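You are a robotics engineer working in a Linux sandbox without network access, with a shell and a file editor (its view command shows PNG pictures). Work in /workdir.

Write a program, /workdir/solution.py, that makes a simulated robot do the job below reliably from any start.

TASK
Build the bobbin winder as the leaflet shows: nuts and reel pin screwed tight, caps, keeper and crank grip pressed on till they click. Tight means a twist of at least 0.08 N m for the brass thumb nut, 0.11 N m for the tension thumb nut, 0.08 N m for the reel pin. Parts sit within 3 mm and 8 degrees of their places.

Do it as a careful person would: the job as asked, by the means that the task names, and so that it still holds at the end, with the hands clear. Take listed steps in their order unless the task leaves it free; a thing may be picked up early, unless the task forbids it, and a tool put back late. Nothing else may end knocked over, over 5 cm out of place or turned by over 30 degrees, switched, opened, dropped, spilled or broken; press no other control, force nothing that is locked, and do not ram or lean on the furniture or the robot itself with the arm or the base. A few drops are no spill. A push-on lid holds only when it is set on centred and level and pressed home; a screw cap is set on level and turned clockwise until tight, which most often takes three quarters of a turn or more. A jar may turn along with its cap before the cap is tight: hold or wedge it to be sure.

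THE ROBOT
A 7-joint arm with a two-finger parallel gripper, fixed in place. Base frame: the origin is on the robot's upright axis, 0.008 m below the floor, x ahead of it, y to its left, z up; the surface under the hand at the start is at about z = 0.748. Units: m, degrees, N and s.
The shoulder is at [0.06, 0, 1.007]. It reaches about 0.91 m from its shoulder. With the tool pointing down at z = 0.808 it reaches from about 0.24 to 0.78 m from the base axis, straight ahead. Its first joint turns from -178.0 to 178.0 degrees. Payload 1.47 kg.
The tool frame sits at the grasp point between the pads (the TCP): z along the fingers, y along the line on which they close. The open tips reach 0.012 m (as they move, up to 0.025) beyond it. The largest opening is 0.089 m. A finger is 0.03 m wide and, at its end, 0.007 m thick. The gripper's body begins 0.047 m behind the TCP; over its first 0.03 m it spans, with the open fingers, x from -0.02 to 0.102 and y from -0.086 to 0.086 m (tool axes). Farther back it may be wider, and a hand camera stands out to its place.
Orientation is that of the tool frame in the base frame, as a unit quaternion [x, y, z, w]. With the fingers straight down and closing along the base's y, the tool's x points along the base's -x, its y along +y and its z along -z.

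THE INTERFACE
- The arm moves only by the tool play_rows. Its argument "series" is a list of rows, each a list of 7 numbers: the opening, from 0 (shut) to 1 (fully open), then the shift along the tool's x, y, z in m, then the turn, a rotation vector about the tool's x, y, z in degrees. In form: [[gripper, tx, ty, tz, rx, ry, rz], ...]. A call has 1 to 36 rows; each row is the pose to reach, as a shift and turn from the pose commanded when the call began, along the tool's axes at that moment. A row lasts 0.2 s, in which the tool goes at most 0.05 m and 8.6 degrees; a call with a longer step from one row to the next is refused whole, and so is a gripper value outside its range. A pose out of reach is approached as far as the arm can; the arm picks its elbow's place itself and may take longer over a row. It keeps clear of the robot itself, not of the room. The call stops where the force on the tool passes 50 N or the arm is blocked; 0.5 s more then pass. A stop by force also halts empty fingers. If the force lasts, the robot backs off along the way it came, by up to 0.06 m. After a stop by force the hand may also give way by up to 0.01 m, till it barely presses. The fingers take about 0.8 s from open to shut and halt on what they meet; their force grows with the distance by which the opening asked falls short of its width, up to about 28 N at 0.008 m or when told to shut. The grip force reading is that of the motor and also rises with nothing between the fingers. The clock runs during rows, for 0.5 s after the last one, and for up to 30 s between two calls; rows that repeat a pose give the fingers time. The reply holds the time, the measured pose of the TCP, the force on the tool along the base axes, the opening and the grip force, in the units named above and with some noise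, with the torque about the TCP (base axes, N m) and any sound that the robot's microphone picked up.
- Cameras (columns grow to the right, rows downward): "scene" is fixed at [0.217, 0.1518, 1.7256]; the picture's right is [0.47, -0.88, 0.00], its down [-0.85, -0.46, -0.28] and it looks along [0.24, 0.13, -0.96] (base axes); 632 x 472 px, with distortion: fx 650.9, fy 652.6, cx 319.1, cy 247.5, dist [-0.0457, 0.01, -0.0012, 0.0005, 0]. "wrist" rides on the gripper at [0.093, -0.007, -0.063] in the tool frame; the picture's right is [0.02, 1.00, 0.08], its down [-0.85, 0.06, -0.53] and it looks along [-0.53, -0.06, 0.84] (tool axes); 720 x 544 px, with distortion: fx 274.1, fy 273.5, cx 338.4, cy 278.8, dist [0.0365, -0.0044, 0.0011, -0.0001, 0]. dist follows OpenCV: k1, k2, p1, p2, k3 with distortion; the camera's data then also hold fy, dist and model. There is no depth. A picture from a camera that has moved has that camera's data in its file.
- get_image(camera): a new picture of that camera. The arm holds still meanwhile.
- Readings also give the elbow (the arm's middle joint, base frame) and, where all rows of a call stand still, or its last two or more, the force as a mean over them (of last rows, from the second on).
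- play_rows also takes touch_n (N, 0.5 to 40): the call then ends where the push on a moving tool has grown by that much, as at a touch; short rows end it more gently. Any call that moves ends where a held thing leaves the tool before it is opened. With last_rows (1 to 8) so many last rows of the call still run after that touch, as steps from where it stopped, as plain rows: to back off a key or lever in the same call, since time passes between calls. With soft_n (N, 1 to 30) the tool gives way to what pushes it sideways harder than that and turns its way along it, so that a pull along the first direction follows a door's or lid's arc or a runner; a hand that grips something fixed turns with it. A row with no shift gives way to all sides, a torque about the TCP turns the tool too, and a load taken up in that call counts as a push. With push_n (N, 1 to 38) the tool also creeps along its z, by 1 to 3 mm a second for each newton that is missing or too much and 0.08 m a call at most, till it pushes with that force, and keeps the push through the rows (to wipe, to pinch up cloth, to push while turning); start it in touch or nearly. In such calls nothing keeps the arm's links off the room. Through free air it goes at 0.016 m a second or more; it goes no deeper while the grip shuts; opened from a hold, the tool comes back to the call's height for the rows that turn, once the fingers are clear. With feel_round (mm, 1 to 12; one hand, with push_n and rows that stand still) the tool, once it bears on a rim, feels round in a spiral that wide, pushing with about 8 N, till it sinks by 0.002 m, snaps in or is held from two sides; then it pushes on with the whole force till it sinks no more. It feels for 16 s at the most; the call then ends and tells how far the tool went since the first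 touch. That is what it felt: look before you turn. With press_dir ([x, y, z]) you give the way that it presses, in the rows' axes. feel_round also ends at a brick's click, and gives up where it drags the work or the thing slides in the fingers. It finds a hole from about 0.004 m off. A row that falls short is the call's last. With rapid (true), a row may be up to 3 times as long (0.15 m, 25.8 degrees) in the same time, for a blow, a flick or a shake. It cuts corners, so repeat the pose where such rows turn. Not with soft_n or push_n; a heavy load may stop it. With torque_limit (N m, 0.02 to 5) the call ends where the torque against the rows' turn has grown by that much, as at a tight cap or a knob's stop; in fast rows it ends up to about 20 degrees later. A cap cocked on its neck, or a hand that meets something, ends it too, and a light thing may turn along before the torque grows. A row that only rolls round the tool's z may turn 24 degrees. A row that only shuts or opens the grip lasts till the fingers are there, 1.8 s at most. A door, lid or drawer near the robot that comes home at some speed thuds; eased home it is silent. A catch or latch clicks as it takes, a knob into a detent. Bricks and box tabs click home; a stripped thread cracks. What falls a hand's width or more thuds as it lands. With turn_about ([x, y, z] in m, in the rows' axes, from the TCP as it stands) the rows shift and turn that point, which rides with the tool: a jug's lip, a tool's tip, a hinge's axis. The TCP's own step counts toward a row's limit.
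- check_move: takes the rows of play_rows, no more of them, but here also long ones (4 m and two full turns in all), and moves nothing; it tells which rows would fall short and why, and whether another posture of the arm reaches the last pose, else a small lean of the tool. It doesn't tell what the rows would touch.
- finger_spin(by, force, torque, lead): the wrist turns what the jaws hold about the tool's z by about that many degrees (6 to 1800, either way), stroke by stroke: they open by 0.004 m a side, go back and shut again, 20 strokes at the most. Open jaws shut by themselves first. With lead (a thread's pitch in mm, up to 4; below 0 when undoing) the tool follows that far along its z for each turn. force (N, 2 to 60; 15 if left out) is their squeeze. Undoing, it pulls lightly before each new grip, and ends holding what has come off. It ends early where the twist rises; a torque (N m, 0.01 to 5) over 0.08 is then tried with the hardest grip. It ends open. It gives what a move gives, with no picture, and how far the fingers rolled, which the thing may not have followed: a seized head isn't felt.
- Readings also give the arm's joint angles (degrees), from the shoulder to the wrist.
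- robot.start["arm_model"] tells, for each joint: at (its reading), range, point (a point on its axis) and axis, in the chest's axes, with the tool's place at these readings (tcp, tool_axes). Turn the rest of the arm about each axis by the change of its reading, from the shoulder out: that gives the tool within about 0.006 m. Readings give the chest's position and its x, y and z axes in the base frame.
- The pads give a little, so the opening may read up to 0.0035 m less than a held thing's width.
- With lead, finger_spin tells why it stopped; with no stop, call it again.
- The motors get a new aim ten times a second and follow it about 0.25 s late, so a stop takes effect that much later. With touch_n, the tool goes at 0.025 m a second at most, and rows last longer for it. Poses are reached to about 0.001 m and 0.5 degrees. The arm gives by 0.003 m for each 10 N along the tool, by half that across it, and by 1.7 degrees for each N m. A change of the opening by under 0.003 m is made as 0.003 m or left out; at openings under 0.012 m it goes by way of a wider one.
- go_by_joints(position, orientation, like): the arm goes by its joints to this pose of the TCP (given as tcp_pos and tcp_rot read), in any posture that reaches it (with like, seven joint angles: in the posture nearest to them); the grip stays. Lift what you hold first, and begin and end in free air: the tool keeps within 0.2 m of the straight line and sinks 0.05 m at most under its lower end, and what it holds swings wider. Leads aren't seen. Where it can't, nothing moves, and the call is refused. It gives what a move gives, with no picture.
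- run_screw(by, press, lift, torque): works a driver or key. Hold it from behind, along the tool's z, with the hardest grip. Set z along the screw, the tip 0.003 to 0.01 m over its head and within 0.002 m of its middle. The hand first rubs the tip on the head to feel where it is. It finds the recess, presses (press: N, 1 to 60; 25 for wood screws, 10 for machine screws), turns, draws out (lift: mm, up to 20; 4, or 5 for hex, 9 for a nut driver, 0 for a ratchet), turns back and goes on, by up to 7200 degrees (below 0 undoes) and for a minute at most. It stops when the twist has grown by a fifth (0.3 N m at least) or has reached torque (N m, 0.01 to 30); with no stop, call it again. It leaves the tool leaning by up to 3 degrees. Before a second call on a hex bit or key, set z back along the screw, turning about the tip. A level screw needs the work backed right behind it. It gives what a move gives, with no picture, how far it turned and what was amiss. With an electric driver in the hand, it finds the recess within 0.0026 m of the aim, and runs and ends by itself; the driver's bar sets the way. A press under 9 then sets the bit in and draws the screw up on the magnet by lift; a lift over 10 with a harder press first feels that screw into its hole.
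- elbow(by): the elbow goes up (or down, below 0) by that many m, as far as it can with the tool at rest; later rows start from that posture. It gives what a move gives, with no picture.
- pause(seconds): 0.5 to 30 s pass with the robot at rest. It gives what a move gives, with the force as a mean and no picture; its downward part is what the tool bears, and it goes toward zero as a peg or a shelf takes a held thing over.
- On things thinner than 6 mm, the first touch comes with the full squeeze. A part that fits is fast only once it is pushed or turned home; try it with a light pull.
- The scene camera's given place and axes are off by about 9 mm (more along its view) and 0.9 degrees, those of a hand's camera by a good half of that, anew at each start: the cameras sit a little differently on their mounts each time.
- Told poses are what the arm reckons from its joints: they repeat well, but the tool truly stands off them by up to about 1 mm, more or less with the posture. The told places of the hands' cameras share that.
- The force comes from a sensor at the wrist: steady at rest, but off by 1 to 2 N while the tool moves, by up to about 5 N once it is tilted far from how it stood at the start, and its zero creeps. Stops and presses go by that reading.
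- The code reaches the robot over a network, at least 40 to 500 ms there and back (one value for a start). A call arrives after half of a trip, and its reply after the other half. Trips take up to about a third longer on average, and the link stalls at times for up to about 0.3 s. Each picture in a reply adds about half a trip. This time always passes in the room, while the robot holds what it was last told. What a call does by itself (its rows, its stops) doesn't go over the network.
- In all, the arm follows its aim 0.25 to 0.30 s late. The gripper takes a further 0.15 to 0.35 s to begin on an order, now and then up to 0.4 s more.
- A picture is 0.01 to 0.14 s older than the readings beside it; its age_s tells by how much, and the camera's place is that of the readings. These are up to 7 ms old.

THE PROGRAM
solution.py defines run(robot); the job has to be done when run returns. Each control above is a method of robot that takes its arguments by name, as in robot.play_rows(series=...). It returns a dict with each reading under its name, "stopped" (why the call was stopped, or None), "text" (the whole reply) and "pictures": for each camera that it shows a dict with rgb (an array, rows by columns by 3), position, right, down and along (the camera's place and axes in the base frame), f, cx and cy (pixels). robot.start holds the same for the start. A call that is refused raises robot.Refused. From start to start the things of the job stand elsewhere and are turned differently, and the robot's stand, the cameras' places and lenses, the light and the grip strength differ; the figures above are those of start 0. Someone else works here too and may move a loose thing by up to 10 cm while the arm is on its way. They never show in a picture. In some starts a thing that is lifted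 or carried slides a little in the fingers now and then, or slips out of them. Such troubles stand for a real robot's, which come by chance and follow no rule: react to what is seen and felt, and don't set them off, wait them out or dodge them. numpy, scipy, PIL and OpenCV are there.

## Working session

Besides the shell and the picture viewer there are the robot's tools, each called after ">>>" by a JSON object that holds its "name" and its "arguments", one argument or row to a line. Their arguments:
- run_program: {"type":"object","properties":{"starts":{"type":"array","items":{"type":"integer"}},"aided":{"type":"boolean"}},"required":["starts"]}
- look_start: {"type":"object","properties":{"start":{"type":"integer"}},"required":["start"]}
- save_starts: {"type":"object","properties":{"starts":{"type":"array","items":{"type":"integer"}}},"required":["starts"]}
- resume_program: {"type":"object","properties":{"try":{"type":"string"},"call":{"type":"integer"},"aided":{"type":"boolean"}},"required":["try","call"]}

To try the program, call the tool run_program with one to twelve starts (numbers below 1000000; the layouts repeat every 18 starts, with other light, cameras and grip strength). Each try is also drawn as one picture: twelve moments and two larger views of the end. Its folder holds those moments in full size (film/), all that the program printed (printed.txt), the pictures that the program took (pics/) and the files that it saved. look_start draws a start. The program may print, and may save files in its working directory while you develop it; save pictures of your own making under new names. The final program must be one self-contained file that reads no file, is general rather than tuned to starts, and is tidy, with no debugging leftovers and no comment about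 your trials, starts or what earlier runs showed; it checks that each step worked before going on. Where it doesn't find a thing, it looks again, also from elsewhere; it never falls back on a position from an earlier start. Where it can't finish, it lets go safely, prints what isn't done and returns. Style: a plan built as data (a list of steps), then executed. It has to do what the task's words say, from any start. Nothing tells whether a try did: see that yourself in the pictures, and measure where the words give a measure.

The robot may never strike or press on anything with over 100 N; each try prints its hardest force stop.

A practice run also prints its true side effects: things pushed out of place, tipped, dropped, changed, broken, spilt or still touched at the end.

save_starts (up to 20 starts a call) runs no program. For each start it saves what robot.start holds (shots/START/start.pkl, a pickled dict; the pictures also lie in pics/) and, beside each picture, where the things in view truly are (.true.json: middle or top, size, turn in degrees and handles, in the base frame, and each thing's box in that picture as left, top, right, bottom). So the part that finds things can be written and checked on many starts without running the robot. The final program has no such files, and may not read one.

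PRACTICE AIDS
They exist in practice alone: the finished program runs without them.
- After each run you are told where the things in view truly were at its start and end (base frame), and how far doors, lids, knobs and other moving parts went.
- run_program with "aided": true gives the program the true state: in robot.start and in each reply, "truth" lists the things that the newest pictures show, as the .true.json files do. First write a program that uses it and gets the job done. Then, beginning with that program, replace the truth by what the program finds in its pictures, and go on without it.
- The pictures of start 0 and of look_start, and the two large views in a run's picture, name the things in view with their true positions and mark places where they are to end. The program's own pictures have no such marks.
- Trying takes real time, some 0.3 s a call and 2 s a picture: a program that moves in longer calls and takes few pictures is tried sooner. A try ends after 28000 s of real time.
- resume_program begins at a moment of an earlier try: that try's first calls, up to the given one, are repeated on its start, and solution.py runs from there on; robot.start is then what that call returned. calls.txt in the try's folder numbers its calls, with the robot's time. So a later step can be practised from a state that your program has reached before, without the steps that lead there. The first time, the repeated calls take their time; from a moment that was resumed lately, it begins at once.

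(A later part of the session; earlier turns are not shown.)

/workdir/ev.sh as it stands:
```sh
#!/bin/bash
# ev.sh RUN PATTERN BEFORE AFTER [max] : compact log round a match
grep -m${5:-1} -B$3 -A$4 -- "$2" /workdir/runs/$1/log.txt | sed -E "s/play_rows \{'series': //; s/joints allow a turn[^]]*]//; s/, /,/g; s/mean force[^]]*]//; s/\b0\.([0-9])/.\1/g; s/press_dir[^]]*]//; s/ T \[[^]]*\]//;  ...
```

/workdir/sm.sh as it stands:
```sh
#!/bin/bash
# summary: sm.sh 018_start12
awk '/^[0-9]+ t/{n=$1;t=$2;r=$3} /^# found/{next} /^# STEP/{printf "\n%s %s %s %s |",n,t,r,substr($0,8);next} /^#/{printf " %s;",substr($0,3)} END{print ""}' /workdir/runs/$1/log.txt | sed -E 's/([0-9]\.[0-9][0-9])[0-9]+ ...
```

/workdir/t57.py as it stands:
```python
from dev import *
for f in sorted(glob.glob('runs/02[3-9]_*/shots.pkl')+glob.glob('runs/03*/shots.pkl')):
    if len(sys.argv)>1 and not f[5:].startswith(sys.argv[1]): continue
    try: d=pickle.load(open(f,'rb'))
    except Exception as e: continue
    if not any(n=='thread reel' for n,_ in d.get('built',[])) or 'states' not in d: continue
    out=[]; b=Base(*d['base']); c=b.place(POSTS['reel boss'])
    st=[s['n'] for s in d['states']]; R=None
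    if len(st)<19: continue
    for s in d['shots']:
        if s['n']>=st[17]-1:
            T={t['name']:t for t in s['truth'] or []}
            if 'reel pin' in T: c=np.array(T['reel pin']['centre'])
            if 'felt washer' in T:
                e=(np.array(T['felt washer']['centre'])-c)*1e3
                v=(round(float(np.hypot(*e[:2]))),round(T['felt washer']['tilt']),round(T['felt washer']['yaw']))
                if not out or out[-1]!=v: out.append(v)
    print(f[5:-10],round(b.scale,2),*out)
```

>>> {"name": "run_program", "arguments": {
  "starts": [3024,3025,3026,3027,3028,3029,3030,3031,3032,3033],
  "aided": true
}}

```text
start 3024: the program ran to its end; ended at 2485 s after 1339 calls; force stops 0; side effects: none; picture: runs/029_start3024/film.png
truly, at the start (base frame, m): winder base middle [0.467, 0.29, 0.774], turned -34.0 degrees; spacer collar middle [0.394, 0.24, 0.752], turned -127.0 degrees; spacer collar middle [0.491, 0.424, 0.752], turned 7.0 degrees; spacer collar middle [0.485, 0.377, 0.752], turned 163.0 degrees; hand wheel middle [0.348, 0.512, 0.767], turned -33.0 degrees; idler wheel middle [0.379, 0.446, 0.761], turned -25.0 degrees; spindle pulley middle [0.325, 0.232, 0.764], turned 177.0 degrees; bobbin middle [0.322, 0.308, 0.754], turned -35.0 degrees; tension disc middle [0.524, 0.107, 0.763], turned 135.0 degrees; tension disc middle [0.572, 0.056, 0.763], turned -34.0 degrees; tension spring middle [0.46, 0.144, 0.754], turned 15.0 degrees; felt washer middle [0.661, 0.137, 0.763], turned -36.0 degrees; thread reel middle [0.564, 0.326, 0.772], turned -66.0 degrees; brass thumb nut middle [0.444, 0.605, 0.753], turned -54.0 degrees; crank grip middle [0.614, 0.28, 0.755], turned 136.0 degrees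; idler cap middle [0.261, 0.319, 0.76], turned 96.0 degrees
truly, at the end (base frame, m): winder base middle [0.467, 0.29, 0.774], turned -34.0 degrees; hand wheel middle [0.407, 0.33, 0.784], turned -36.0 degrees; idler wheel middle [0.45, 0.301, 0.778], turned -20.0 degrees; bobbin middle [0.474, 0.285, 0.789], turned -58.0 degrees; tension disc middle [0.498, 0.247, 0.772], turned -123.0 degrees; tension disc middle [0.498, 0.247, 0.775], turned 3.0 degrees; tension spring middle [0.46, 0.144, 0.754], turned 15.0 degrees; felt washer middle [0.66, 0.137, 0.763], turned -36.0 degrees; thread reel middle [0.564, 0.326, 0.772], turned -66.0 degrees; brass thumb nut middle [0.407, 0.33, 0.797], turned 26.0 degrees; crank grip middle [0.426, 0.316, 0.794], turned -28.0 degrees; idler cap middle [0.451, 0.301, 0.792], turned 11.0 degrees; bobbin keeper middle [0.474, 0.285, 0.802], turned 99.0 degrees; tension thumb nut middle [0.42, 0.205, 0.753], turned 103.0 degrees; reel pin middle [0.662, 0.233, 0.794], turned -48.0 degrees; reel cap middle [0.397, 0.116, 0.754], turned -19.0 degrees
brass thumb nut: tight at 0.26 N m
crank grip: the crank grip is no longer where it was
tension disc: the tension disc slipped from the fingers
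tension disc: the tension disc was not found
tension disc: the tension disc was not found
tension disc: the tension disc was not found
tension disc: the tension disc was not found
tension disc: the tension disc was not found
tension disc: the tension disc was not found
tension disc: the tension disc was not found
tension disc: the hand can't get at the tension disc
tension disc: the tension disc was not found
tension disc: the tension disc was not found
Stopped, since the tension disc could not be fitted. Not fitted: tension disc, tension spring, tension thumb nut, reel pin, felt washer, thread reel, reel cap.

start 3025: the program ran to its end; ended at 1597 s after 722 calls; force stops 0; side effects: none; picture: runs/029_start3025/film.png
truly, at the start (base frame, m): winder base middle [0.498, 0.259, 0.765], turned -140.0 degrees; spacer collar middle [0.252, 0.285, 0.743], turned -22.0 degrees; spacer collar middle [0.362, 0.294, 0.743], turned 131.0 degrees; spacer collar middle [0.484, 0.121, 0.743], turned 52.0 degrees; hand wheel middle [0.434, 0.396, 0.758], turned -81.0 degrees; idler wheel middle [0.275, 0.414, 0.752], turned 160.0 degrees; spindle pulley middle [0.351, 0.247, 0.755], turned -135.0 degrees; bobbin middle [0.595, 0.231, 0.745], turned -96.0 degrees; tension disc middle [0.582, 0.117, 0.754], turned 140.0 degrees; tension disc middle [0.632, 0.068, 0.754], turned 147.0 degrees; tension spring middle [0.626, 0.34, 0.745], turned -24.0 degrees; felt washer middle [0.715, 0.153, 0.754], turned -27.0 degrees; thread reel middle [0.653, 0.294, 0.763], turned 38.0 degrees; brass thumb nut middle [0.541, 0.427, 0.745], turned -110.0 degrees; crank grip middle [0.416, 0.441, 0.752], turned 48.0 degrees; idler cap middle [0.493, 0.596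, 0.745], turned 120.0 degrees
truly, at the end (base frame, m): winder base middle [0.498, 0.259, 0.765], turned -140.0 degrees; spacer collar middle [0.491, 0.254, 0.757], turned -40.0 degrees; hand wheel middle [0.553, 0.305, 0.775], turned -142.0 degrees; idler wheel middle [0.513, 0.272, 0.769], turned -120.0 degrees; spindle pulley middle [0.491, 0.254, 0.778], turned -135.0 degrees; bobbin middle [0.491, 0.254, 0.779], turned -179.0 degrees; tension disc middle [0.449, 0.242, 0.763], turned 157.0 degrees; tension disc middle [0.449, 0.242, 0.766], turned 175.0 degrees; tension spring middle [0.45, 0.243, 0.774], turned 85.0 degrees; thread reel middle [0.441, 0.19, 0.8], turned 97.0 degrees; brass thumb nut middle [0.553, 0.305, 0.788], turned 18.0 degrees; crank grip middle [0.534, 0.29, 0.785], turned -37.0 degrees; idler cap middle [0.513, 0.272, 0.782], turned 0.0 degrees; bobbin keeper middle [0.491, 0.254, 0.792], turned 49.0 degrees; tension thumb nut middle [0.448, 0.242, 0.785], turned 37.0 degrees; reel cap middle [0.441, 0.191, 0.83], turned -116.0 degrees
brass thumb nut: tight at 0.29 N m
crank grip: the crank grip is no longer where it was
tension thumb nut: tight at 0.23 N m
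reel pin: tight at 0.19 N m
The bobbin winder is built.

start 3026: the program ran to its end; ended at 1690 s after 782 calls; force stops 0; side effects: none; picture: runs/029_start3026/film.png
truly, at the start (base frame, m): winder base middle [0.396, -0.285, 0.761], turned -95.0 degrees; spacer collar middle [0.313, -0.179, 0.74], turned 142.0 degrees; spacer collar middle [0.336, -0.145, 0.74], turned 101.0 degrees; spacer collar middle [0.26, -0.004, 0.743], turned -35.0 degrees; hand wheel middle [0.506, -0.029, 0.755], turned 101.0 degrees; idler wheel middle [0.49, -0.22, 0.743], turned -19.0 degrees; spindle pulley middle [0.317, -0.24, 0.751], turned 95.0 degrees; bobbin middle [0.269, -0.3, 0.742], turned 24.0 degrees; tension disc middle [0.288, -0.462, 0.75], turned -112.0 degrees; tension disc middle [0.286, -0.529, 0.75], turned -88.0 degrees; tension spring middle [0.304, -0.367, 0.742], turned 66.0 degrees; felt washer middle [0.399, -0.532, 0.75], turned 69.0 degrees; thread reel middle [0.229, -0.347, 0.759], turned 69.0 degrees; brass thumb nut middle [0.477, -0.38, 0.741], turned -114.0 degrees; crank grip middle [0.237, -0.244, 0.743], turned -87.0 degrees; idler cap middle [0.221, -0.025, 0.742], turned -54.0 degrees
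truly, at the end (base frame, m): winder base middle [0.393, -0.286, 0.761], turned -97.0 degrees; hand wheel middle [0.4, -0.218, 0.77], turned -94.0 degrees; idler wheel middle [0.395, -0.267, 0.764], turned 4.0 degrees; spindle pulley middle [0.392, -0.294, 0.773], turned 83.0 degrees; bobbin middle [0.392, -0.294, 0.775], turned 87.0 degrees; tension disc middle [0.37, -0.331, 0.759], turned -82.0 degrees; tension disc middle [0.37, -0.331, 0.762], turned -54.0 degrees; tension spring middle [0.37, -0.331, 0.769], turned 91.0 degrees; thread reel middle [0.398, -0.371, 0.794], turned 82.0 degrees; brass thumb nut middle [0.4, -0.218, 0.783], turned -20.0 degrees; crank grip middle [0.399, -0.24, 0.78], turned 70.0 degrees; idler cap middle [0.395, -0.267, 0.777], turned -131.0 degrees; bobbin keeper middle [0.392, -0.294, 0.787], turned -156.0 degrees; tension thumb nut middle [0.37, -0.33, 0.78], turned -62.0 degrees; reel cap middle [0.398, -0.371, 0.824], turned -80.0 degrees; winder parts board middle [0.347, -0.497, 0.744], turned -92.0 degrees
brass thumb nut: tight at 0.22 N m
tension thumb nut: tight at 0.21 N m
reel pin: tight at 0.19 N m
felt washer: the felt washer slid off its post
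The bobbin winder is built.

start 3027: the program ran to its end; ended at 1438 s after 668 calls; force stops 0; side effects: none; picture: runs/029_start3027/film.png
truly, at the start (base frame, m): winder base middle [0.552, 0.218, 0.762], turned -42.0 degrees; spacer collar middle [0.45, 0.123, 0.74], turned 72.0 degrees; spacer collar middle [0.626, 0.313, 0.74], turned -136.0 degrees; spacer collar middle [0.328, 0.282, 0.746], turned 148.0 degrees; hand wheel middle [0.406, 0.433, 0.755], turned -83.0 degrees; idler wheel middle [0.286, 0.255, 0.749], turned -73.0 degrees; spindle pulley middle [0.391, 0.19, 0.753], turned -11.0 degrees; bobbin middle [0.452, 0.19, 0.742], turned 3.0 degrees; tension disc middle [0.62, 0.05, 0.751], turned -37.0 degrees; tension disc middle [0.67, 0.001, 0.751], turned 125.0 degrees; tension spring middle [0.713, -0.047, 0.743], turned -49.0 degrees; felt washer middle [0.752, 0.087, 0.752], turned -56.0 degrees; thread reel middle [0.684, 0.241, 0.76], turned 146.0 degrees; brass thumb nut middle [0.574, 0.329, 0.742], turned 72.0 degrees; crank grip middle [0.498, 0.101, 0.744], turned 11.0 degrees; idler cap middle [0.444, 0.345, 0.748], turned 3.0 degrees
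truly, at the end (base frame, m): winder base middle [0.552, 0.217, 0.762], turned -42.0 degrees; hand wheel middle [0.499, 0.265, 0.772], turned -42.0 degrees; idler wheel middle [0.537, 0.23, 0.766], turned -115.0 degrees; spindle pulley middle [0.558, 0.211, 0.775], turned -13.0 degrees; bobbin middle [0.558, 0.211, 0.777], turned 40.0 degrees; tension disc middle [0.575, 0.17, 0.76], turned -39.0 degrees; tension disc middle [0.576, 0.17, 0.763], turned 144.0 degrees; tension spring middle [0.576, 0.17, 0.771], turned -29.0 degrees; thread reel middle [0.628, 0.17, 0.797], turned 135.0 degrees; brass thumb nut middle [0.499, 0.265, 0.786], turned -169.0 degrees; crank grip middle [0.516, 0.249, 0.782], turned -147.0 degrees; idler cap middle [0.537, 0.23, 0.78], turned 20.0 degrees; bobbin keeper middle [0.558, 0.211, 0.79], turned -50.0 degrees; tension thumb nut middle [0.575, 0.17, 0.783], turned 167.0 degrees; reel cap middle [0.628, 0.17, 0.828], turned 147.0 degrees; winder parts board middle [0.689, 0.071, 0.745], turned -44.0 degrees
brass thumb nut: tight at 0.26 N m
tension thumb nut: tight at 0.25 N m
reel pin: tight at 0.20 N m
The bobbin winder is built.

start 3028: the program ran to its end; ended at 716 s after 373 calls; force stops 0; side effects: none; picture: runs/029_start3028/film.png
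truly, at the start (base frame, m): winder base middle [0.448, 0.26, 0.765], turned 53.0 degrees; spacer collar middle [0.258, 0.378, 0.75], turned -43.0 degrees; spacer collar middle [0.44, 0.613, 0.744], turned 143.0 degrees; spacer collar middle [0.219, 0.359, 0.744], turned 90.0 degrees; hand wheel middle [0.47, 0.669, 0.753], turned 141.0 degrees; idler wheel middle [0.526, 0.403, 0.747], turned -170.0 degrees; spindle pulley middle [0.192, 0.435, 0.756], turned 54.0 degrees; bobbin middle [0.375, 0.435, 0.752], turned 138.0 degrees; tension disc middle [0.565, 0.125, 0.754], turned 126.0 degrees; tension disc middle [0.608, 0.075, 0.754], turned 143.0 degrees; tension spring middle [0.329, 0.325, 0.746], turned -46.0 degrees; felt washer middle [0.693, 0.147, 0.755], turned -56.0 degrees; thread reel middle [0.588, 0.361, 0.763], turned 156.0 degrees; brass thumb nut middle [0.487, 0.448, 0.746], turned 105.0 degrees; crank grip middle [0.239, 0.323, 0.747], turned -132.0 degrees; idler cap middle [0.648, 0.3, 0.746], turned -147.0 degrees
truly, at the end (base frame, m): winder base middle [0.447, 0.26, 0.765], turned 53.0 degrees; spacer collar middle [0.452, 0.267, 0.758], turned 38.0 degrees; spacer collar middle [0.436, 0.245, 0.758], turned 89.0 degrees; hand wheel middle [0.407, 0.207, 0.774], turned 52.0 degrees; idler wheel middle [0.526, 0.403, 0.747], turned -170.0 degrees; spindle pulley middle [0.453, 0.267, 0.777], turned -24.0 degrees; bobbin middle [0.375, 0.435, 0.752], turned 138.0 degrees; tension disc middle [0.565, 0.125, 0.754], turned 126.0 degrees; tension disc middle [0.608, 0.075, 0.754], turned 143.0 degrees; tension spring middle [0.329, 0.325, 0.746], turned -46.0 degrees; felt washer middle [0.693, 0.147, 0.755], turned -56.0 degrees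; thread reel middle [0.588, 0.361, 0.763], turned 156.0 degrees; brass thumb nut middle [0.487, 0.448, 0.746], turned 105.0 degrees; crank grip middle [0.239, 0.323, 0.747], turned -132.0 degrees; idler cap middle [0.648, 0.3, 0.746], turned -147.0 degrees; bobbin keeper middle [0.491, 0.046, 0.747], turned -141.0 degrees
spacer collar: the arm stopped short (stopped in row 13: the held thing left the tool; the commanded pose is now the measured one)
hand wheel: the arm stopped short (held up or out of reach)
idler wheel: the arm stopped short (held up or out of reach)
idler wheel: the arm stopped short (held up or out of reach)
idler wheel: the arm stopped short (held up or out of reach)
idler wheel: the arm stopped short (held up or out of reach)
idler wheel: the arm stopped short (held up or out of reach)
idler wheel: the arm stopped short (held up or out of reach)
idler wheel: the arm stopped short (held up or out of reach)
idler wheel: the arm stopped short (held up or out of reach)
idler wheel: the arm stopped short (held up or out of reach)
idler wheel: the arm stopped short (held up or out of reach)
Stopped, since the idler wheel could not be fitted. Not fitted: idler wheel, brass thumb nut, idler cap, crank grip, bobbin, bobbin keeper, tension disc, tension disc, tension spring, tension thumb nut, reel pin, felt washer, thread reel, reel cap.

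start 3029: the program ran to its end; ended at 1784 s after 790 calls; force stops 0; side effects: none; picture: runs/029_start3029/film.png
truly, at the start (base frame, m): winder base middle [0.473, 0.189, 0.76], turned -51.0 degrees; spacer collar middle [0.314, 0.302, 0.746], turned 46.0 degrees; spacer collar middle [0.379, 0.158, 0.74], turned -134.0 degrees; spacer collar middle [0.261, 0.272, 0.746], turned -64.0 degrees; hand wheel middle [0.318, 0.402, 0.754], turned -71.0 degrees; idler wheel middle [0.494, 0.287, 0.743], turned -139.0 degrees; spindle pulley middle [0.336, 0.27, 0.757], turned 127.0 degrees; bobbin middle [0.58, -0.097, 0.747], turned -149.0 degrees; tension disc middle [0.571, 0.007, 0.75], turned -59.0 degrees; tension disc middle [0.611, -0.043, 0.75], turned -38.0 degrees; tension spring middle [0.744, 0.051, 0.748], turned 72.0 degrees; felt washer middle [0.695, 0.028, 0.75], turned 142.0 degrees; thread reel middle [0.584, 0.187, 0.758], turned 117.0 degrees; brass thumb nut middle [0.411, 0.408, 0.747], turned 108.0 degrees; crank grip middle [0.398, 0.463, 0.749], turned 111.0 degrees; idler cap middle [0.372, 0.103, 0.742], turned 103.0 degrees
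truly, at the end (base frame, m): winder base middle [0.473, 0.188, 0.76], turned -51.0 degrees; spacer collar middle [0.478, 0.182, 0.753], turned -90.0 degrees; hand wheel middle [0.432, 0.24, 0.769], turned -56.0 degrees; idler wheel middle [0.461, 0.202, 0.763], turned -138.0 degrees; spindle pulley middle [0.478, 0.182, 0.772], turned 108.0 degrees; bobbin middle [0.478, 0.182, 0.773], turned -96.0 degrees; tension disc middle [0.488, 0.142, 0.758], turned -20.0 degrees; tension disc middle [0.487, 0.143, 0.761], turned -81.0 degrees; tension spring middle [0.487, 0.143, 0.768], turned 93.0 degrees; thread reel middle [0.535, 0.135, 0.792], turned 135.0 degrees; brass thumb nut middle [0.432, 0.24, 0.781], turned 165.0 degrees; crank grip middle [0.444, 0.222, 0.778], turned 63.0 degrees; idler cap middle [0.461, 0.202, 0.776], turned 113.0 degrees; bobbin keeper middle [0.478, 0.182, 0.785], turned 118.0 degrees; tension thumb nut middle [0.488, 0.143, 0.779], turned 20.0 degrees; reel cap middle [0.535, 0.135, 0.82], turned 35.0 degrees
spindle pulley: the spindle pulley is no longer where it was
brass thumb nut: tight at 0.24 N m
tension disc: the arm stopped short (stopped in row 8: the held thing left the tool; the commanded pose is now the measured one)
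tension disc: the tension disc slipped from the fingers
tension thumb nut: tight at 0.21 N m
reel pin: tight at 0.16 N m
The bobbin winder is built.

start 3030: the program ran to its end; ended at 1687 s after 700 calls; force stops 0; side effects: none; picture: runs/029_start3030/film.png
truly, at the start (base frame, m): winder base middle [0.494, 0.296, 0.757], turned -47.0 degrees; spacer collar middle [0.595, 0.087, 0.742], turned 142.0 degrees; spacer collar middle [0.497, 0.441, 0.735], turned 12.0 degrees; spacer collar middle [0.274, 0.252, 0.741], turned 17.0 degrees; hand wheel middle [0.35, 0.487, 0.751], turned 143.0 degrees; idler wheel middle [0.357, 0.275, 0.738], turned -45.0 degrees; spindle pulley middle [0.494, 0.135, 0.748], turned 32.0 degrees; bobbin middle [0.804, 0.242, 0.737], turned 53.0 degrees; tension disc middle [0.571, 0.108, 0.746], turned -35.0 degrees; tension disc middle [0.628, 0.069, 0.746], turned 154.0 degrees; tension spring middle [0.236, 0.338, 0.743], turned -52.0 degrees; felt washer middle [0.694, 0.167, 0.747], turned -26.0 degrees; thread reel middle [0.429, 0.223, 0.755], turned 133.0 degrees; brass thumb nut middle [0.59, 0.325, 0.737], turned -14.0 degrees; crank grip middle [0.404, 0.597, 0.738], turned -139.0 degrees; idler cap middle [0.302, 0.424, 0.743], turned -121.0 degrees
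truly, at the end (base frame, m): winder base middle [0.493, 0.294, 0.757], turned -46.0 degrees; spacer collar middle [0.499, 0.288, 0.75], turned 138.0 degrees; hand wheel middle [0.443, 0.346, 0.767], turned -48.0 degrees; idler wheel middle [0.479, 0.308, 0.761], turned -29.0 degrees; spindle pulley middle [0.499, 0.288, 0.77], turned 48.0 degrees; bobbin middle [0.499, 0.288, 0.772], turned 29.0 degrees; tension disc middle [0.513, 0.247, 0.755], turned -10.0 degrees; tension disc middle [0.513, 0.246, 0.758], turned 179.0 degrees; tension spring middle [0.513, 0.246, 0.766], turned -58.0 degrees; thread reel middle [0.565, 0.242, 0.792], turned 127.0 degrees; brass thumb nut middle [0.443, 0.346, 0.781], turned 28.0 degrees; crank grip middle [0.459, 0.328, 0.777], turned -123.0 degrees; idler cap middle [0.479, 0.308, 0.775], turned -157.0 degrees; bobbin keeper middle [0.499, 0.288, 0.785], turned 74.0 degrees; tension thumb nut middle [0.514, 0.246, 0.778], turned 180.0 degrees; reel cap middle [0.566, 0.242, 0.823], turned -69.0 degrees
idler wheel: the arm stopped short (stopped in row 1: the held thing left the tool; the commanded pose is now the measured one)
brass thumb nut: tight at 0.16 N m
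tension spring: the arm stopped short (stopped in row 11: the held thing left the tool; the commanded pose is now the measured one)
tension thumb nut: tight at 0.25 N m
reel pin: tight at 0.17 N m
The bobbin winder is built.

start 3031: the program ran to its end; ended at 1491 s after 651 calls; force stops 0; side effects: none; picture: runs/029_start3031/film.png
truly, at the start (base frame, m): winder base middle [0.48, 0.21, 0.773], turned -81.0 degrees; spacer collar middle [0.396, 0.109, 0.751], turned 54.0 degrees; spacer collar middle [0.373, 0.323, 0.751], turned -52.0 degrees; spacer collar middle [0.391, 0.257, 0.751], turned 44.0 degrees; hand wheel middle [0.463, 0.436, 0.767], turned 45.0 degrees; idler wheel middle [0.347, 0.385, 0.76], turned 80.0 degrees; spindle pulley middle [0.273, 0.147, 0.764], turned -79.0 degrees; bobbin middle [0.357, 0.185, 0.753], turned 43.0 degrees; tension disc middle [0.38, 0.033, 0.762], turned 102.0 degrees; tension disc middle [0.381, -0.038, 0.762], turned -71.0 degrees; tension spring middle [0.333, 0.098, 0.753], turned 176.0 degrees; felt washer middle [0.501, -0.035, 0.763], turned 117.0 degrees; thread reel middle [0.672, -0.025, 0.771], turned -70.0 degrees; brass thumb nut middle [0.44, 0.38, 0.759], turned 161.0 degrees; crank grip middle [0.304, 0.233, 0.754], turned 94.0 degrees; idler cap middle [0.307, 0.153, 0.753], turned 100.0 degrees
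truly, at the end (base frame, m): winder base middle [0.48, 0.21, 0.773], turned -81.0 degrees; hand wheel middle [0.469, 0.282, 0.783], turned -82.0 degrees; idler wheel middle [0.477, 0.23, 0.777], turned 19.0 degrees; bobbin middle [0.482, 0.202, 0.788], turned 1.0 degrees; tension disc middle [0.47, 0.158, 0.771], turned 120.0 degrees; tension disc middle [0.47, 0.158, 0.774], turned -40.0 degrees; thread reel middle [0.511, 0.125, 0.809], turned -20.0 degrees; brass thumb nut middle [0.469, 0.282, 0.797], turned -132.0 degrees; crank grip middle [0.472, 0.258, 0.794], turned 115.0 degrees; idler cap middle [0.477, 0.23, 0.791], turned 61.0 degrees; bobbin keeper middle [0.482, 0.202, 0.801], turned 101.0 degrees; tension thumb nut middle [0.47, 0.158, 0.794], turned -121.0 degrees; reel cap middle [0.511, 0.125, 0.84], turned 106.0 degrees; winder leaflet middle [0.676, 0.233, 0.89], turned -87.0 degrees; winder parts board middle [0.445, -0.001, 0.756], turned -89.0 degrees; rear housing middle [0.526, -0.174, 0.759], turned -93.0 degrees
brass thumb nut: tight at 0.28 N m
tension thumb nut: tight at 0.24 N m
reel pin: tight at 0.20 N m
The bobbin winder is built.

start 3032: the program ran to its end; ended at 1673 s after 784 calls; force stops 0; side effects: none; picture: runs/029_start3032/film.png
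truly, at the start (base frame, m): winder base middle [0.417, -0.174, 0.771], turned 163.0 degrees; spacer collar middle [0.237, -0.091, 0.749], turned -9.0 degrees; spacer collar middle [0.241, -0.13, 0.749], turned 93.0 degrees; spacer collar middle [0.334, 0.045, 0.755], turned 4.0 degrees; hand wheel middle [0.518, 0.05, 0.764], turned 57.0 degrees; idler wheel middle [0.49, -0.278, 0.752], turned 129.0 degrees; spindle pulley middle [0.386, 0.018, 0.767], turned -25.0 degrees; bobbin middle [0.252, -0.462, 0.751], turned 150.0 degrees; tension disc middle [0.359, -0.381, 0.76], turned 89.0 degrees; tension disc middle [0.363, -0.45, 0.76], turned 77.0 degrees; tension spring middle [0.252, -0.32, 0.751], turned 66.0 degrees; felt washer middle [0.482, -0.443, 0.76], turned -104.0 degrees; thread reel middle [0.294, -0.29, 0.769], turned 2.0 degrees; brass thumb nut middle [0.257, -0.181, 0.75], turned 10.0 degrees; crank grip middle [0.362, -0.026, 0.758], turned -58.0 degrees; idler cap middle [0.455, 0.047, 0.757], turned 85.0 degrees
truly, at the end (base frame, m): winder base middle [0.416, -0.174, 0.771], turned 163.0 degrees; spacer collar middle [0.435, -0.179, 0.763], turned -2.0 degrees; spacer collar middle [0.407, -0.172, 0.763], turned -37.0 degrees; hand wheel middle [0.484, -0.195, 0.781], turned 165.0 degrees; idler wheel middle [0.435, -0.179, 0.774], turned 42.0 degrees; spindle pulley middle [0.407, -0.172, 0.783], turned -50.0 degrees; bobbin middle [0.407, -0.172, 0.785], turned 122.0 degrees; tension disc middle [0.374, -0.142, 0.769], turned 118.0 degrees; tension disc middle [0.374, -0.142, 0.772], turned 112.0 degrees; tension spring middle [0.375, -0.143, 0.779], turned 42.0 degrees; felt washer middle [0.327, -0.164, 0.78], turned -91.0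 degrees; thread reel middle [0.327, -0.165, 0.806], turned 25.0 degrees; brass thumb nut middle [0.484, -0.194, 0.794], turned -4.0 degrees; crank grip middle [0.462, -0.189, 0.791], turned 93.0 degrees; idler cap middle [0.435, -0.18, 0.788], turned 25.0 degrees; bobbin keeper middle [0.407, -0.172, 0.798], turned -93.0 degrees
brass thumb nut: tight at 0.24 N m
crank grip: the crank grip slid off its post
bobbin keeper: the bobbin keeper slid off its post
tension thumb nut: tight at 0.22 N m
reel pin: tight at 0.17 N m
The bobbin winder is built.

start 3033: the program ran to its end; ended at 1394 s after 639 calls; force stops 0; side effects: none; picture: runs/029_start3033/film.png
truly, at the start (base frame, m): winder base middle [0.45, 0.29, 0.769], turned -49.0 degrees; spacer collar middle [0.42, 0.092, 0.748], turned 120.0 degrees; spacer collar middle [0.302, 0.239, 0.748], turned -93.0 degrees; spacer collar middle [0.509, 0.355, 0.748], turned 154.0 degrees; hand wheel middle [0.322, 0.472, 0.762], turned -100.0 degrees; idler wheel middle [0.261, 0.396, 0.757], turned 99.0 degrees; spindle pulley middle [0.224, 0.469, 0.76], turned 63.0 degrees; bobbin middle [0.749, 0.196, 0.75], turned 68.0 degrees; tension disc middle [0.523, 0.066, 0.758], turned 129.0 degrees; tension disc middle [0.572, 0.027, 0.758], turned -22.0 degrees; tension spring middle [0.319, 0.203, 0.75], turned 142.0 degrees; felt washer middle [0.641, 0.112, 0.759], turned 152.0 degrees; thread reel middle [0.607, 0.152, 0.772], turned 120.0 degrees; brass thumb nut middle [0.13, 0.315, 0.755], turned -175.0 degrees; crank grip middle [0.221, 0.379, 0.757], turned -71.0 degrees; idler cap middle [0.227, 0.415, 0.756], turned 175.0 degrees
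truly, at the end (base frame, m): winder base middle [0.45, 0.29, 0.769], turned -48.0 degrees; spacer collar middle [0.455, 0.284, 0.761], turned 152.0 degrees; hand wheel middle [0.406, 0.339, 0.777], turned -49.0 degrees; idler wheel middle [0.437, 0.303, 0.772], turned 41.0 degrees; spindle pulley middle [0.455, 0.284, 0.78], turned 51.0 degrees; bobbin middle [0.455, 0.284, 0.782], turned 101.0 degrees; tension disc middle [0.467, 0.245, 0.767], turned 160.0 degrees; tension disc middle [0.467, 0.245, 0.769], turned 9.0 degrees; tension spring middle [0.467, 0.245, 0.776], turned 134.0 degrees; thread reel middle [0.515, 0.24, 0.801], turned 132.0 degrees; brass thumb nut middle [0.406, 0.339, 0.79], turned -155.0 degrees; crank grip middle [0.42, 0.322, 0.787], turned -120.0 degrees; idler cap middle [0.437, 0.303, 0.784], turned 45.0 degrees; bobbin keeper middle [0.455, 0.284, 0.794], turned 169.0 degrees; tension thumb nut middle [0.467, 0.245, 0.787], turned 106.0 degrees; reel cap middle [0.515, 0.239, 0.829], turned -149.0 degrees
brass thumb nut: tight at 0.25 N m
tension thumb nut: tight at 0.21 N m
reel pin: tight at 0.18 N m
The bobbin winder is built.
```

```bash
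cd /workdir; python3 t57.py 029; ./ev.sh 029_start3024 "slipped from" 9 22 | cut -c1-150; ./sm.sh 029_start3024 | tail -1 | cut -c1-600
```

```text
029_start3025 1.02 (0, 0, 13) (2, 0, 14)
029_start3026 0.98 (1, 0, 121) (1, 0, 122) (3, 0, 121)
029_start3027 1.02 (1, 0, -95) (0, 0, -107)
029_start3029 0.94 (0, 0, 89) (0, 0, 87)
029_start3030 1.02 (1, 0, -52)
029_start3031 1.04 (0, 0, 115)
029_start3032 1.02 (1, 0, -91)
029_start3033 0.94 (0, 0, 144)
# seen [-.39 .88]
447 t869 4,touch_n: 5} [.5231,.1078,.7941] h-240 p-0 F [.1,-.5,1.2] w .0347 .2 J16,17,-3 
448 t871 5,touch_n: 5} [.523,.1078,.7851] h-240 p0 F [-.1,-.5,1.1] w .0347 .0 J16,18,-3 
449 t872 2} [.523,.1077,.7852] h-240 p0 F [-.2,-.6,1.0] w .0239 28.2 J16,18,-3 
450 t874 3} [.5233,.1079,.8106] h-240 p0 F [.0,-.7,.7] w .0239 27.6 J16,14,-3 
451 t876 9} [.4967,.2464,.8375] h-214 p0 F [.0,-.6,.9] w .0239 27.2 J24,15,5 
452 PIC 83
453 t878 5,touch_n: 5} [.4986,.247,.8286] h-214 p0 F [.1,-.5,1.0] w .0239 28.2 J24,17,5 
454 t879 18,touch_n: 5} [.4976,.2469,.8226] h-214 p0 F [.0,-.7,1.3] w .0 22.2 J24,17,5 stopped in row 4: the held thing left the tool; 
# TROUBLE the tension disc slipped from the fingers
455 t881 5} [.4977,.2467,.8728] h-214 p0 F [.4,-.6,.9] w .0 22.4 J24,12,5 
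456 t883 2} [.4978,.2467,.8727] h-214 p0 F [.2,-.6,.8] w .0887 .1 J24,12,5 
457 t887 16} [.4714,.2041,.8284] h-120 p-0 F [.1,-.3,1.1] w .0887 .0 J14,10,11 
458 PIC 84
459 t893 24} [.4929,.2363,.8601] h76 p0 F [.1,-.7,1.0] w .0887 .1 J28,12,0 
460 t894 3} [.4946,.2386,.859] h60 p-0 F [.1,-.6,1.3] w .0887 .1 J30,12,-1 
461 PIC 85
# onpost 1.0
462 t895 2} [.4944,.2388,.8724] h60 p0 F [.0,-.6,.7] w .0887 .2 J30,11,-1 
463 t897 2} [.4945,.2388,.8723] h60 p0 F [.4,-.5,.8] w .0317 .0 J30,11,-1 
464 t901 15} [.4981,.2461,.8423] h-214 p-0 F [.1,-.6,1.3] w .0317 .0 J23,15,6 
465 t904 13,touch_n: 5} [.4982,.2463,.806] h-214 p-0 F [.1,-.5,1.1] w .0317 .1 J23,19,6 
466 t905 5,touch_n: 5} [.4972,.2471,.7969] h-214 p-0 F [.2,-.4,1.3] w .0317 .2 J23,20,6 
467 t907 2} [.4976,.2468,.7981] h-214 p-0 F [-.4,-1.1,3.9] w .0059 28.1 J23,20,6 
468 t909 2} [.4977,.2466,.796] h-214 p-0 F [.3,-.4,1.1] w .032 .0 J23,20,6 
469 t911 7} [.4974,.2466,.873] h-214 p-0 F [.4,-.6,.9] w .032 .0 J22,12,6 
470 t913 2} [.4976,.2467,.8733] h-214 p-0 F [.4,-.6,.9] w .0887 .0 J22,12,6 
471 t914 6} [.4749,.3231,.864] h-210 p-0 F [.3,-.5,1.3] w .0887 .0 J28,17,10 
472 PIC 86
473 t917 7} [.4113,.2656,.864] h-210 p0 F [.2,-.4,1.1] w .0887 .0 J26,2,10 
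474 PIC 87
475 t919 7} [.4687,.2035,.8645] h-210 p0 F [.2,-.4,1.1] w .0887 .1 J21,5,5 
520 t1050 r1283 tension disc | TROUBLE the tension disc was not found; TROUBLE the tension disc was not found; TROUBLE the tension disc was not found; TROUBLE the tension disc was not found; TROUBLE the tension disc was not found; TROUBLE the tension disc was not found; TROUBLE the tension disc was not found; TROUBLE the hand can't get at the tension disc; TROUBLE the tension disc was not found; TROUBLE the tension disc was not found;
```

```bash
cd /workdir && ./ev.sh 029_start3028 "held up or" 7 4 44 | cut -c1-170
```

```text
187 PIC 52
# take hand wheel 0 [] hold [ 0. 0. 22.4] [-230. 0.]
188 t431 2} [.2968,.4223,.8648] h-163 p-0 F [-.2,.2,.1] w .0888 .1 J101,79,-95 
189 t433 2} [.2967,.4224,.866] h-163 p-0 F [-.1,.3,.0] w .0708 .1 J101,79,-95 
190 t434 elbow {by: .2} [.2967,.4223,.866] h-163 p-0 F [-.3,.3,.0] w .0708 .0 J101,79,-95 out of reach,approached as far as the arm can: row 1
191 t436 14} [.2973,.4203,.8647] h-163 p-0 F [-.4,.2,.1] w .0708 .1 J101,79,-95 out of reach,approached as far as the arm can: row 3 (row 3: joint 6,7 at its end (1 is at
192 t437 9} [.2971,.4194,.8636] h-164 p-0 F [-.3,-.1,.0] w .0708 .0 J102,79,-95 out of reach,approached as far as the arm can: row 1 (row 1: joint 6,7 at its end (1 is at
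# TROUBLE the arm stopped short (held up or out of reach)
193 t439 2} [.2971,.4195,.8638] h-164 p-0 F [-.3,.2,.2] w .0888 .1 J101,79,-95 
194 t441 6} [.2961,.4203,.8636] h-164 p-0 F [-.4,.1,.2] w .0888 .0 J102,79,-95 out of reach,approached as far as the arm can: row 3 (row 3: joint 6,7 at its end (1 is at 
195 PIC 53
196 t443 7} [.2731,.4195,.8633] h-164 p-1 F [-.2,.3,.1] w .0888 .1 J106,79,-95 out of reach,approached as far as the arm can: row 4 (row 4: joint 6,7 at its end (1 is at 
--
# take idler wheel 0 [] hold [ 0. 0. 26.2] [-200. 0.]
231 t512 4} [.4069,.2068,.8655] h-5 p-0 F [-.3,.5,.2] w .068 .0 J55,25,-33 
232 t513 2} [.407,.2068,.8653] h-5 p-0 F [-.3,.4,.2] w .0448 .0 J55,25,-33 
233 t515 elbow {by: .2} [.4069,.2068,.8653] h-5 p-0 F [-.2,.5,.3] w .0448 .0 J55,25,-33 out of reach,approached as far as the arm can: row 1
234 t520 23} [.4977,.3575,.8641] h-155 p0 F [-.3,.2,.1] w .0448 .1 J52,76,-77 out of reach,approached as far as the arm can: row 22 (row 22: joint 6,7 at its end (1 is at
235 t521 9} [.4973,.3584,.8642] h-156 p0 F [-.2,.4,.0] w .0448 .1 J52,77,-77 out of reach,approached as far as the arm can: row 1 (row 1: joint 6,7 at its end (1 is at th
236 t522 6} [.4981,.3586,.8623] h-158 p-0 F [-.3,.5,.2] w .0448 .0 J54,76,-77 out of reach,approached as far as the arm can: row 1 (row 1: joint 6,7 at its end (1 is at t
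# TROUBLE the arm stopped short (held up or out of reach)
237 t523 1} [.4974,.3583,.8649] h-158 p-0 F [-.5,.2,.2] w .0448 .0 J54,76,-78 
238 t525 2} [.4974,.3583,.8648] h-158 p-0 F [-.4,.3,.1] w .0888 .0 J54,76,-78 
239 t527 7} [.4958,.3608,.8652] h-158 p-0 F [-.3,.3,-.1] w .0888 .1 J54,76,-78 out of reach,approached as far as the arm can: row 3 (row 3: joint 6,7 at its end (1 is at 
240 PIC 62
--
246 PIC 65
# take idler wheel 0 [] hold [ 0. 0. 26.2] [-250. 0.]
247 t536 1} [.4956,.3449,.8651] h-165 p-0 F [-.2,.3,.1] w .0888 .0 J59,77,-86 
248 t539 2} [.4956,.3449,.8649] h-165 p-0 F [-.2,.3,.1] w .0444 .0 J59,77,-86 
249 t540 elbow {by: .2} [.4955,.3449,.8649] h-165 p-0 F [-.3,.3,.1] w .0444 .1 J59,77,-86 out of reach,approached as far as the arm can: row 1
250 t541 16} [.4951,.3442,.8659] h-165 p-0 F [-.4,.4,.1] w .0444 .1 J60,77,-86 out of reach,approached as far as the arm can: row 3 (row 3: joint 6,7 at its end (1 is at 
251 t542 11} [.4944,.3444,.8641] h-166 p-1 F [-.4,.6,.1] w .0444 .1 J61,77,-86 out of reach,approached as far as the arm can: row 1 (row 1: joint 6,7 at its end (1 is at 
# TROUBLE the arm stopped short (held up or out of reach)
252 t544 2} [.4948,.344,.8642] h-166 p-1 F [-.4,.5,.1] w .0888 .0 J61,77,-86 
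253 t546 8} [.492,.3462,.8642] h-166 p-1 F [-.4,.2,.1] w .0888 .1 J61,77,-86 out of reach,approached as far as the arm can: row 3 (row 3: joint 6,7 at its end (1 is at th
254 PIC 66
255 t548 6} [.4799,.3583,.8642] h-166 p-1 F [-.4,.4,-.1] w .0888 .0 J64,77,-86 out of reach,approached as far as the arm can: row 3 (row 3: joint 6,7 at its end (1 is at 
--
260 PIC 69
# take idler wheel 0 [] hold [ 0. 0. 26.2] [-70. 0.]
261 t556 1} [.4946,.3458,.8652] h-165 p-0 F [-.5,.3,.1] w .0888 .0 J60,77,-85 
262 t558 2} [.4946,.3459,.8651] h-165 p-0 F [-.5,.3,.2] w .0444 .1 J60,77,-85 
263 t559 elbow {by: .2} [.4946,.3459,.865] h-165 p-0 F [-.4,.3,.1] w .0444 .1 J60,77,-85 out of reach,approached as far as the arm can: row 1
264 t561 17} [.5,.3573,.8662] h-145 p-0 F [-.8,.8,.1] w .0444 .1 J51,78,-82 out of reach,approached as far as the arm can: row 5 (row 5: joint 6 at its end (1 is at the s
265 t562 10} [.5026,.3611,.8618] h-138 p-1 F [.0,.3,-.1] w .0444 .0 J51,78,-81 out of reach,approached as far as the arm can: row 2 (row 2: joint 6 at its end (1 is at th
# TROUBLE the arm stopped short (held up or out of reach)
266 t563 1} [.5035,.3606,.8652] h-138 p-1 F [-.4,.3,.0] w .0444 .0 J49,78,-81 
267 t565 2} [.5033,.3605,.8651] h-138 p-1 F [-.3,.3,.0] w .0888 .0 J49,78,-81 
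268 t567 6} [.4974,.3711,.8664] h-137 p-2 F [-.5,.7,.1] w .0888 .1 J50,78,-81 out of reach,approached as far as the arm can: row 3 (row 3: joint 6 at its end (1 is at the
269 PIC 70
--
275 PIC 73
# take idler wheel 0 [] hold [ 0. 0. 26.2] [-40. 0.]
276 t578 1} [.5128,.3399,.8653] h-135 p0 F [-.4,.2,.1] w .0888 .0 J46,76,-71 
277 t580 2} [.5129,.34,.8655] h-135 p0 F [-.4,.3,.2] w .0452 .0 J46,76,-71 
278 t581 elbow {by: .2} [.5129,.34,.8655] h-135 p0 F [-.4,.3,.1] w .0452 .0 J46,76,-71 out of reach,approached as far as the arm can: row 1
279 t582 17} [.5116,.3408,.8653] h-131 p0 F [-.3,.2,.1] w .0452 .1 J47,76,-71 out of reach,approached as far as the arm can: row 3 (row 3: joint 6 at its end (1 is at the
280 t584 12} [.5117,.3448,.8602] h-123 p-0 F [-.4,.4,.2] w .0452 .1 J46,77,-73 out of reach,approached as far as the arm can: row 2 (row 2: joint 6 at its end (1 is at th
# TROUBLE the arm stopped short (held up or out of reach)
281 t585 1} [.5113,.3441,.8668] h-124 p-0 F [-.5,.3,-.1] w .0452 .1 J48,76,-74 
282 t587 2} [.5111,.3443,.8665] h-124 p-0 F [-.4,.3,.0] w .0884 .0 J48,76,-74 
283 t589 6} [.5063,.3524,.8652] h-125 p-1 F [-.4,.3,.2] w .0884 .1 J48,77,-75 out of reach,approached as far as the arm can: row 3 (row 3: joint 6 at its end (1 is at the
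284 PIC 74
--
290 PIC 77
# take idler wheel 0 [] hold [ 0. 0. 26.2] [-10. 0.]
291 t600 1} [.5127,.3403,.8657] h-135 p-0 F [-.4,.3,.3] w .0884 .0 J48,74,-66 
292 t602 2} [.5129,.3401,.8657] h-135 p-0 F [-.3,.3,.2] w .0448 .1 J48,74,-66 
293 t603 elbow {by: .2} [.5129,.3401,.8657] h-135 p-0 F [-.4,.5,.2] w .0448 .1 J48,74,-66 out of reach,approached as far as the arm can: row 1
294 t604 21} [.5125,.347,.8662] h-123 p-1 F [-.3,.4,.1] w .0448 .0 J46,75,-66 out of reach,approached as far as the arm can: row 4 (row 4: joint 6 at its end (1 is at the
295 t606 14} [.5123,.3519,.8603] h-112 p-1 F [-.4,.4,.0] w .0448 .1 J48,76,-72 out of reach,approached as far as the arm can: row 2 (row 2: joint 6 at its end (1 is at th
# TROUBLE the arm stopped short (held up or out of reach)
296 t607 1} [.5122,.3513,.8657] h-112 p-1 F [-.6,.8,-.1] w .0448 .1 J48,76,-73 
297 t609 2} [.5122,.3511,.8654] h-112 p-1 F [-.5,.6,.1] w .0888 .1 J48,76,-73 
298 t610 6} [.5112,.3504,.8651] h-112 p-1 F [-.3,.3,-.1] w .0888 .1 J46,77,-72 out of reach,approached as far as the arm can: row 3 (row 3: joint 6 at its end (1 is at th
299 PIC 78
--
305 PIC 81
# take idler wheel 0 [] hold [ 0. 0. 26.2] [-250. 0.]
306 t621 1} [.5194,.3308,.8652] h-120 p0 F [-.3,.2,.3] w .0888 .1 J45,77,-73 
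307 t623 2} [.5194,.3308,.8653] h-120 p0 F [-.3,.3,.3] w .0444 .1 J45,77,-73 
308 t624 elbow {by: .2} [.5194,.3308,.8653] h-120 p0 F [-.3,.3,.4] w .0444 .0 J45,77,-73 out of reach,approached as far as the arm can: row 1
309 t626 22} [.5192,.3334,.8662] h-128 p-0 F [-.3,.3,.1] w .0444 .1 J44,77,-74 out of reach,approached as far as the arm can: row 4 (row 4: joint 6 at its end (1 is at th
310 t627 15} [.5185,.3396,.8602] h-139 p-1 F [-.1,.1,.1] w .0444 .0 J47,78,-78 out of reach,approached as far as the arm can: row 2 (row 2: joint 6 at its end (1 is at th
# TROUBLE the arm stopped short (held up or out of reach)
311 t628 1} [.5184,.3394,.8655] h-139 p-1 F [-.2,.5,.0] w .0444 .1 J48,77,-79 
312 t630 2} [.5183,.3395,.8654] h-139 p-1 F [-.2,.5,.2] w .0888 .0 J48,77,-79 
313 t632 7} [.5129,.3466,.8654] h-140 p-1 F [-.5,.9,.1] w .0888 .1 J48,77,-77 out of reach,approached as far as the arm can: row 3 (row 3: joint 6 at its end (1 is at the
314 PIC 82
--
320 PIC 85
# take idler wheel 0 [] hold [ 0. 0. 26.2] [-220. 0.]
321 t643 1} [.5061,.3485,.8649] h-150 p-0 F [-.3,.4,.2] w .0888 .0 J51,76,-76 
322 t645 2} [.506,.3486,.8647] h-150 p-0 F [-.3,.4,.1] w .044 .2 J51,76,-76 
323 t646 elbow {by: .2} [.506,.3486,.8647] h-150 p-0 F [-.3,.5,.1] w .044 .1 J51,76,-76 out of reach,approached as far as the arm can: row 1
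324 t648 14} [.5053,.3513,.8651] h-154 p-0 F [-.4,.8,.3] w .044 .1 J49,77,-75 out of reach,approached as far as the arm can: row 3 (row 3: joint 6,7 at its end (1 is at t
325 t649 9} [.5053,.3516,.8614] h-158 p-1 F [-.4,.2,.3] w .044 .1 J53,76,-76 out of reach,approached as far as the arm can: row 1 (row 1: joint 6,7 at its end (1 is at th
# TROUBLE the arm stopped short (held up or out of reach)
326 t650 1} [.5049,.3522,.8646] h-158 p-1 F [-.2,.5,.1] w .044 .1 J53,75,-76 
327 t652 2} [.5049,.3522,.8646] h-158 p-1 F [-.2,.5,.0] w .0884 .0 J53,75,-76 
328 t654 7} [.5038,.353,.8648] h-158 p-1 F [-.2,.3,.0] w .0884 .0 J52,76,-76 out of reach,approached as far as the arm can: row 3 (row 3: joint 6,7 at its end (1 is at th
329 PIC 86
--
335 PIC 89
# take idler wheel 0 [] hold [ 0. 0. 26.2] [-190. 0.]
336 t664 1} [.4962,.3453,.8655] h-165 p-0 F [-.2,.5,.3] w .0884 .0 J59,77,-86 
337 t666 2} [.496,.3456,.8656] h-165 p-0 F [-.2,.5,.2] w .0448 .1 J59,77,-86 
338 t667 elbow {by: .2} [.496,.3456,.8656] h-165 p-0 F [-.2,.4,.2] w .0448 .0 J59,77,-86 out of reach,approached as far as the arm can: row 1
339 t668 9} [.4955,.3454,.8657] h-165 p-0 F [-.6,.7,.3] w .0448 .0 J59,77,-86 out of reach,approached as far as the arm can: row 3 (row 3: joint 6,7 at its end (1 is at t
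340 t670 5} [.4958,.3453,.8632] h-165 p-1 F [-.4,.6,.2] w .0448 .2 J60,77,-86 out of reach,approached as far as the arm can: row 1 (row 1: joint 6,7 at its end (1 is at t
# TROUBLE the arm stopped short (held up or out of reach)
341 t671 1} [.4955,.3455,.8652] h-165 p-1 F [-.1,.4,.2] w .0448 .0 J60,77,-86 
342 t673 2} [.4954,.3456,.8651] h-165 p-1 F [-.2,.5,.2] w .0888 .1 J60,77,-86 
343 t674 7} [.4936,.3483,.8652] h-165 p-1 F [-.3,.5,.3] w .0888 .1 J60,77,-86 out of reach,approached as far as the arm can: row 3 (row 3: joint 6,7 at its end (1 is at t
344 PIC 90
--
350 PIC 93
# take idler wheel 0 [] hold [ 0. 0. 26.2] [-70. 0.]
351 t684 1} [.4959,.3459,.865] h-165 p-0 F [-.2,.5,.2] w .0888 .1 J59,77,-85 
352 t686 2} [.4958,.3459,.8648] h-165 p-0 F [-.2,.5,.2] w .0452 .0 J59,77,-85 
353 t687 elbow {by: .2} [.4958,.3459,.8648] h-165 p-0 F [-.1,.5,.1] w .0452 .1 J59,77,-85 out of reach,approached as far as the arm can: row 1
354 t689 17} [.5008,.3563,.8659] h-145 p-0 F [-.1,.4,.4] w .0452 .1 J49,76,-74 out of reach,approached as far as the arm can: row 5 (row 5: joint 6 at its end (1 is at th
355 t690 10} [.5018,.3597,.8587] h-138 p-1 F [-.3,.7,.1] w .0452 .2 J50,77,-76 out of reach,approached as far as the arm can: row 2 (row 2: joint 6 at its end (1 is at th
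# TROUBLE the arm stopped short (held up or out of reach)
356 t692 1} [.5015,.3596,.8657] h-138 p-1 F [-.3,.5,.0] w .0452 .1 J50,77,-76 
357 t694 2} [.5015,.3596,.8656] h-138 p-1 F [-.2,.5,.0] w .0888 .0 J50,77,-76 
358 t696 6} [.5007,.3604,.8668] h-138 p-1 F [-.3,.5,.0] w .0888 .1 J51,76,-76 out of reach,approached as far as the arm can: row 3 (row 3: joint 6 at its end (1 is at the
359 PIC 94
--
365 PIC 97
# take idler wheel 0 [] hold [ 0. 0. 26.2] [-40. 0.]
366 t706 1} [.5121,.34,.8649] h-135 p-0 F [-.3,.5,.1] w .0888 .0 J48,76,-75 
367 t709 2} [.512,.34,.8648] h-135 p0 F [-.2,.5,.2] w .0448 .0 J48,76,-75 
368 t710 elbow {by: .2} [.512,.34,.8647] h-135 p0 F [-.2,.5,.1] w .0448 .1 J48,76,-75 out of reach,approached as far as the arm can: row 1
369 t711 17} [.5123,.345,.8663] h-127 p-1 F [-.3,.5,.3] w .0448 .0 J47,77,-75 out of reach,approached as far as the arm can: row 4 (row 4: joint 6 at its end (1 is at the
370 t713 11} [.5114,.349,.8592] h-119 p-1 F [-.2,.6,.2] w .0448 .1 J46,78,-76 out of reach,approached as far as the arm can: row 2 (row 2: joint 6 at its end (1 is at the
# TROUBLE the arm stopped short (held up or out of reach)
371 t714 1} [.5109,.3487,.8656] h-119 p-1 F [-.2,.7,.2] w .0448 .0 J49,77,-77 
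372 t716 2} [.511,.3487,.8657] h-119 p-1 F [-.2,.7,.1] w .0888 .0 J48,77,-77 
373 PIC 98
```

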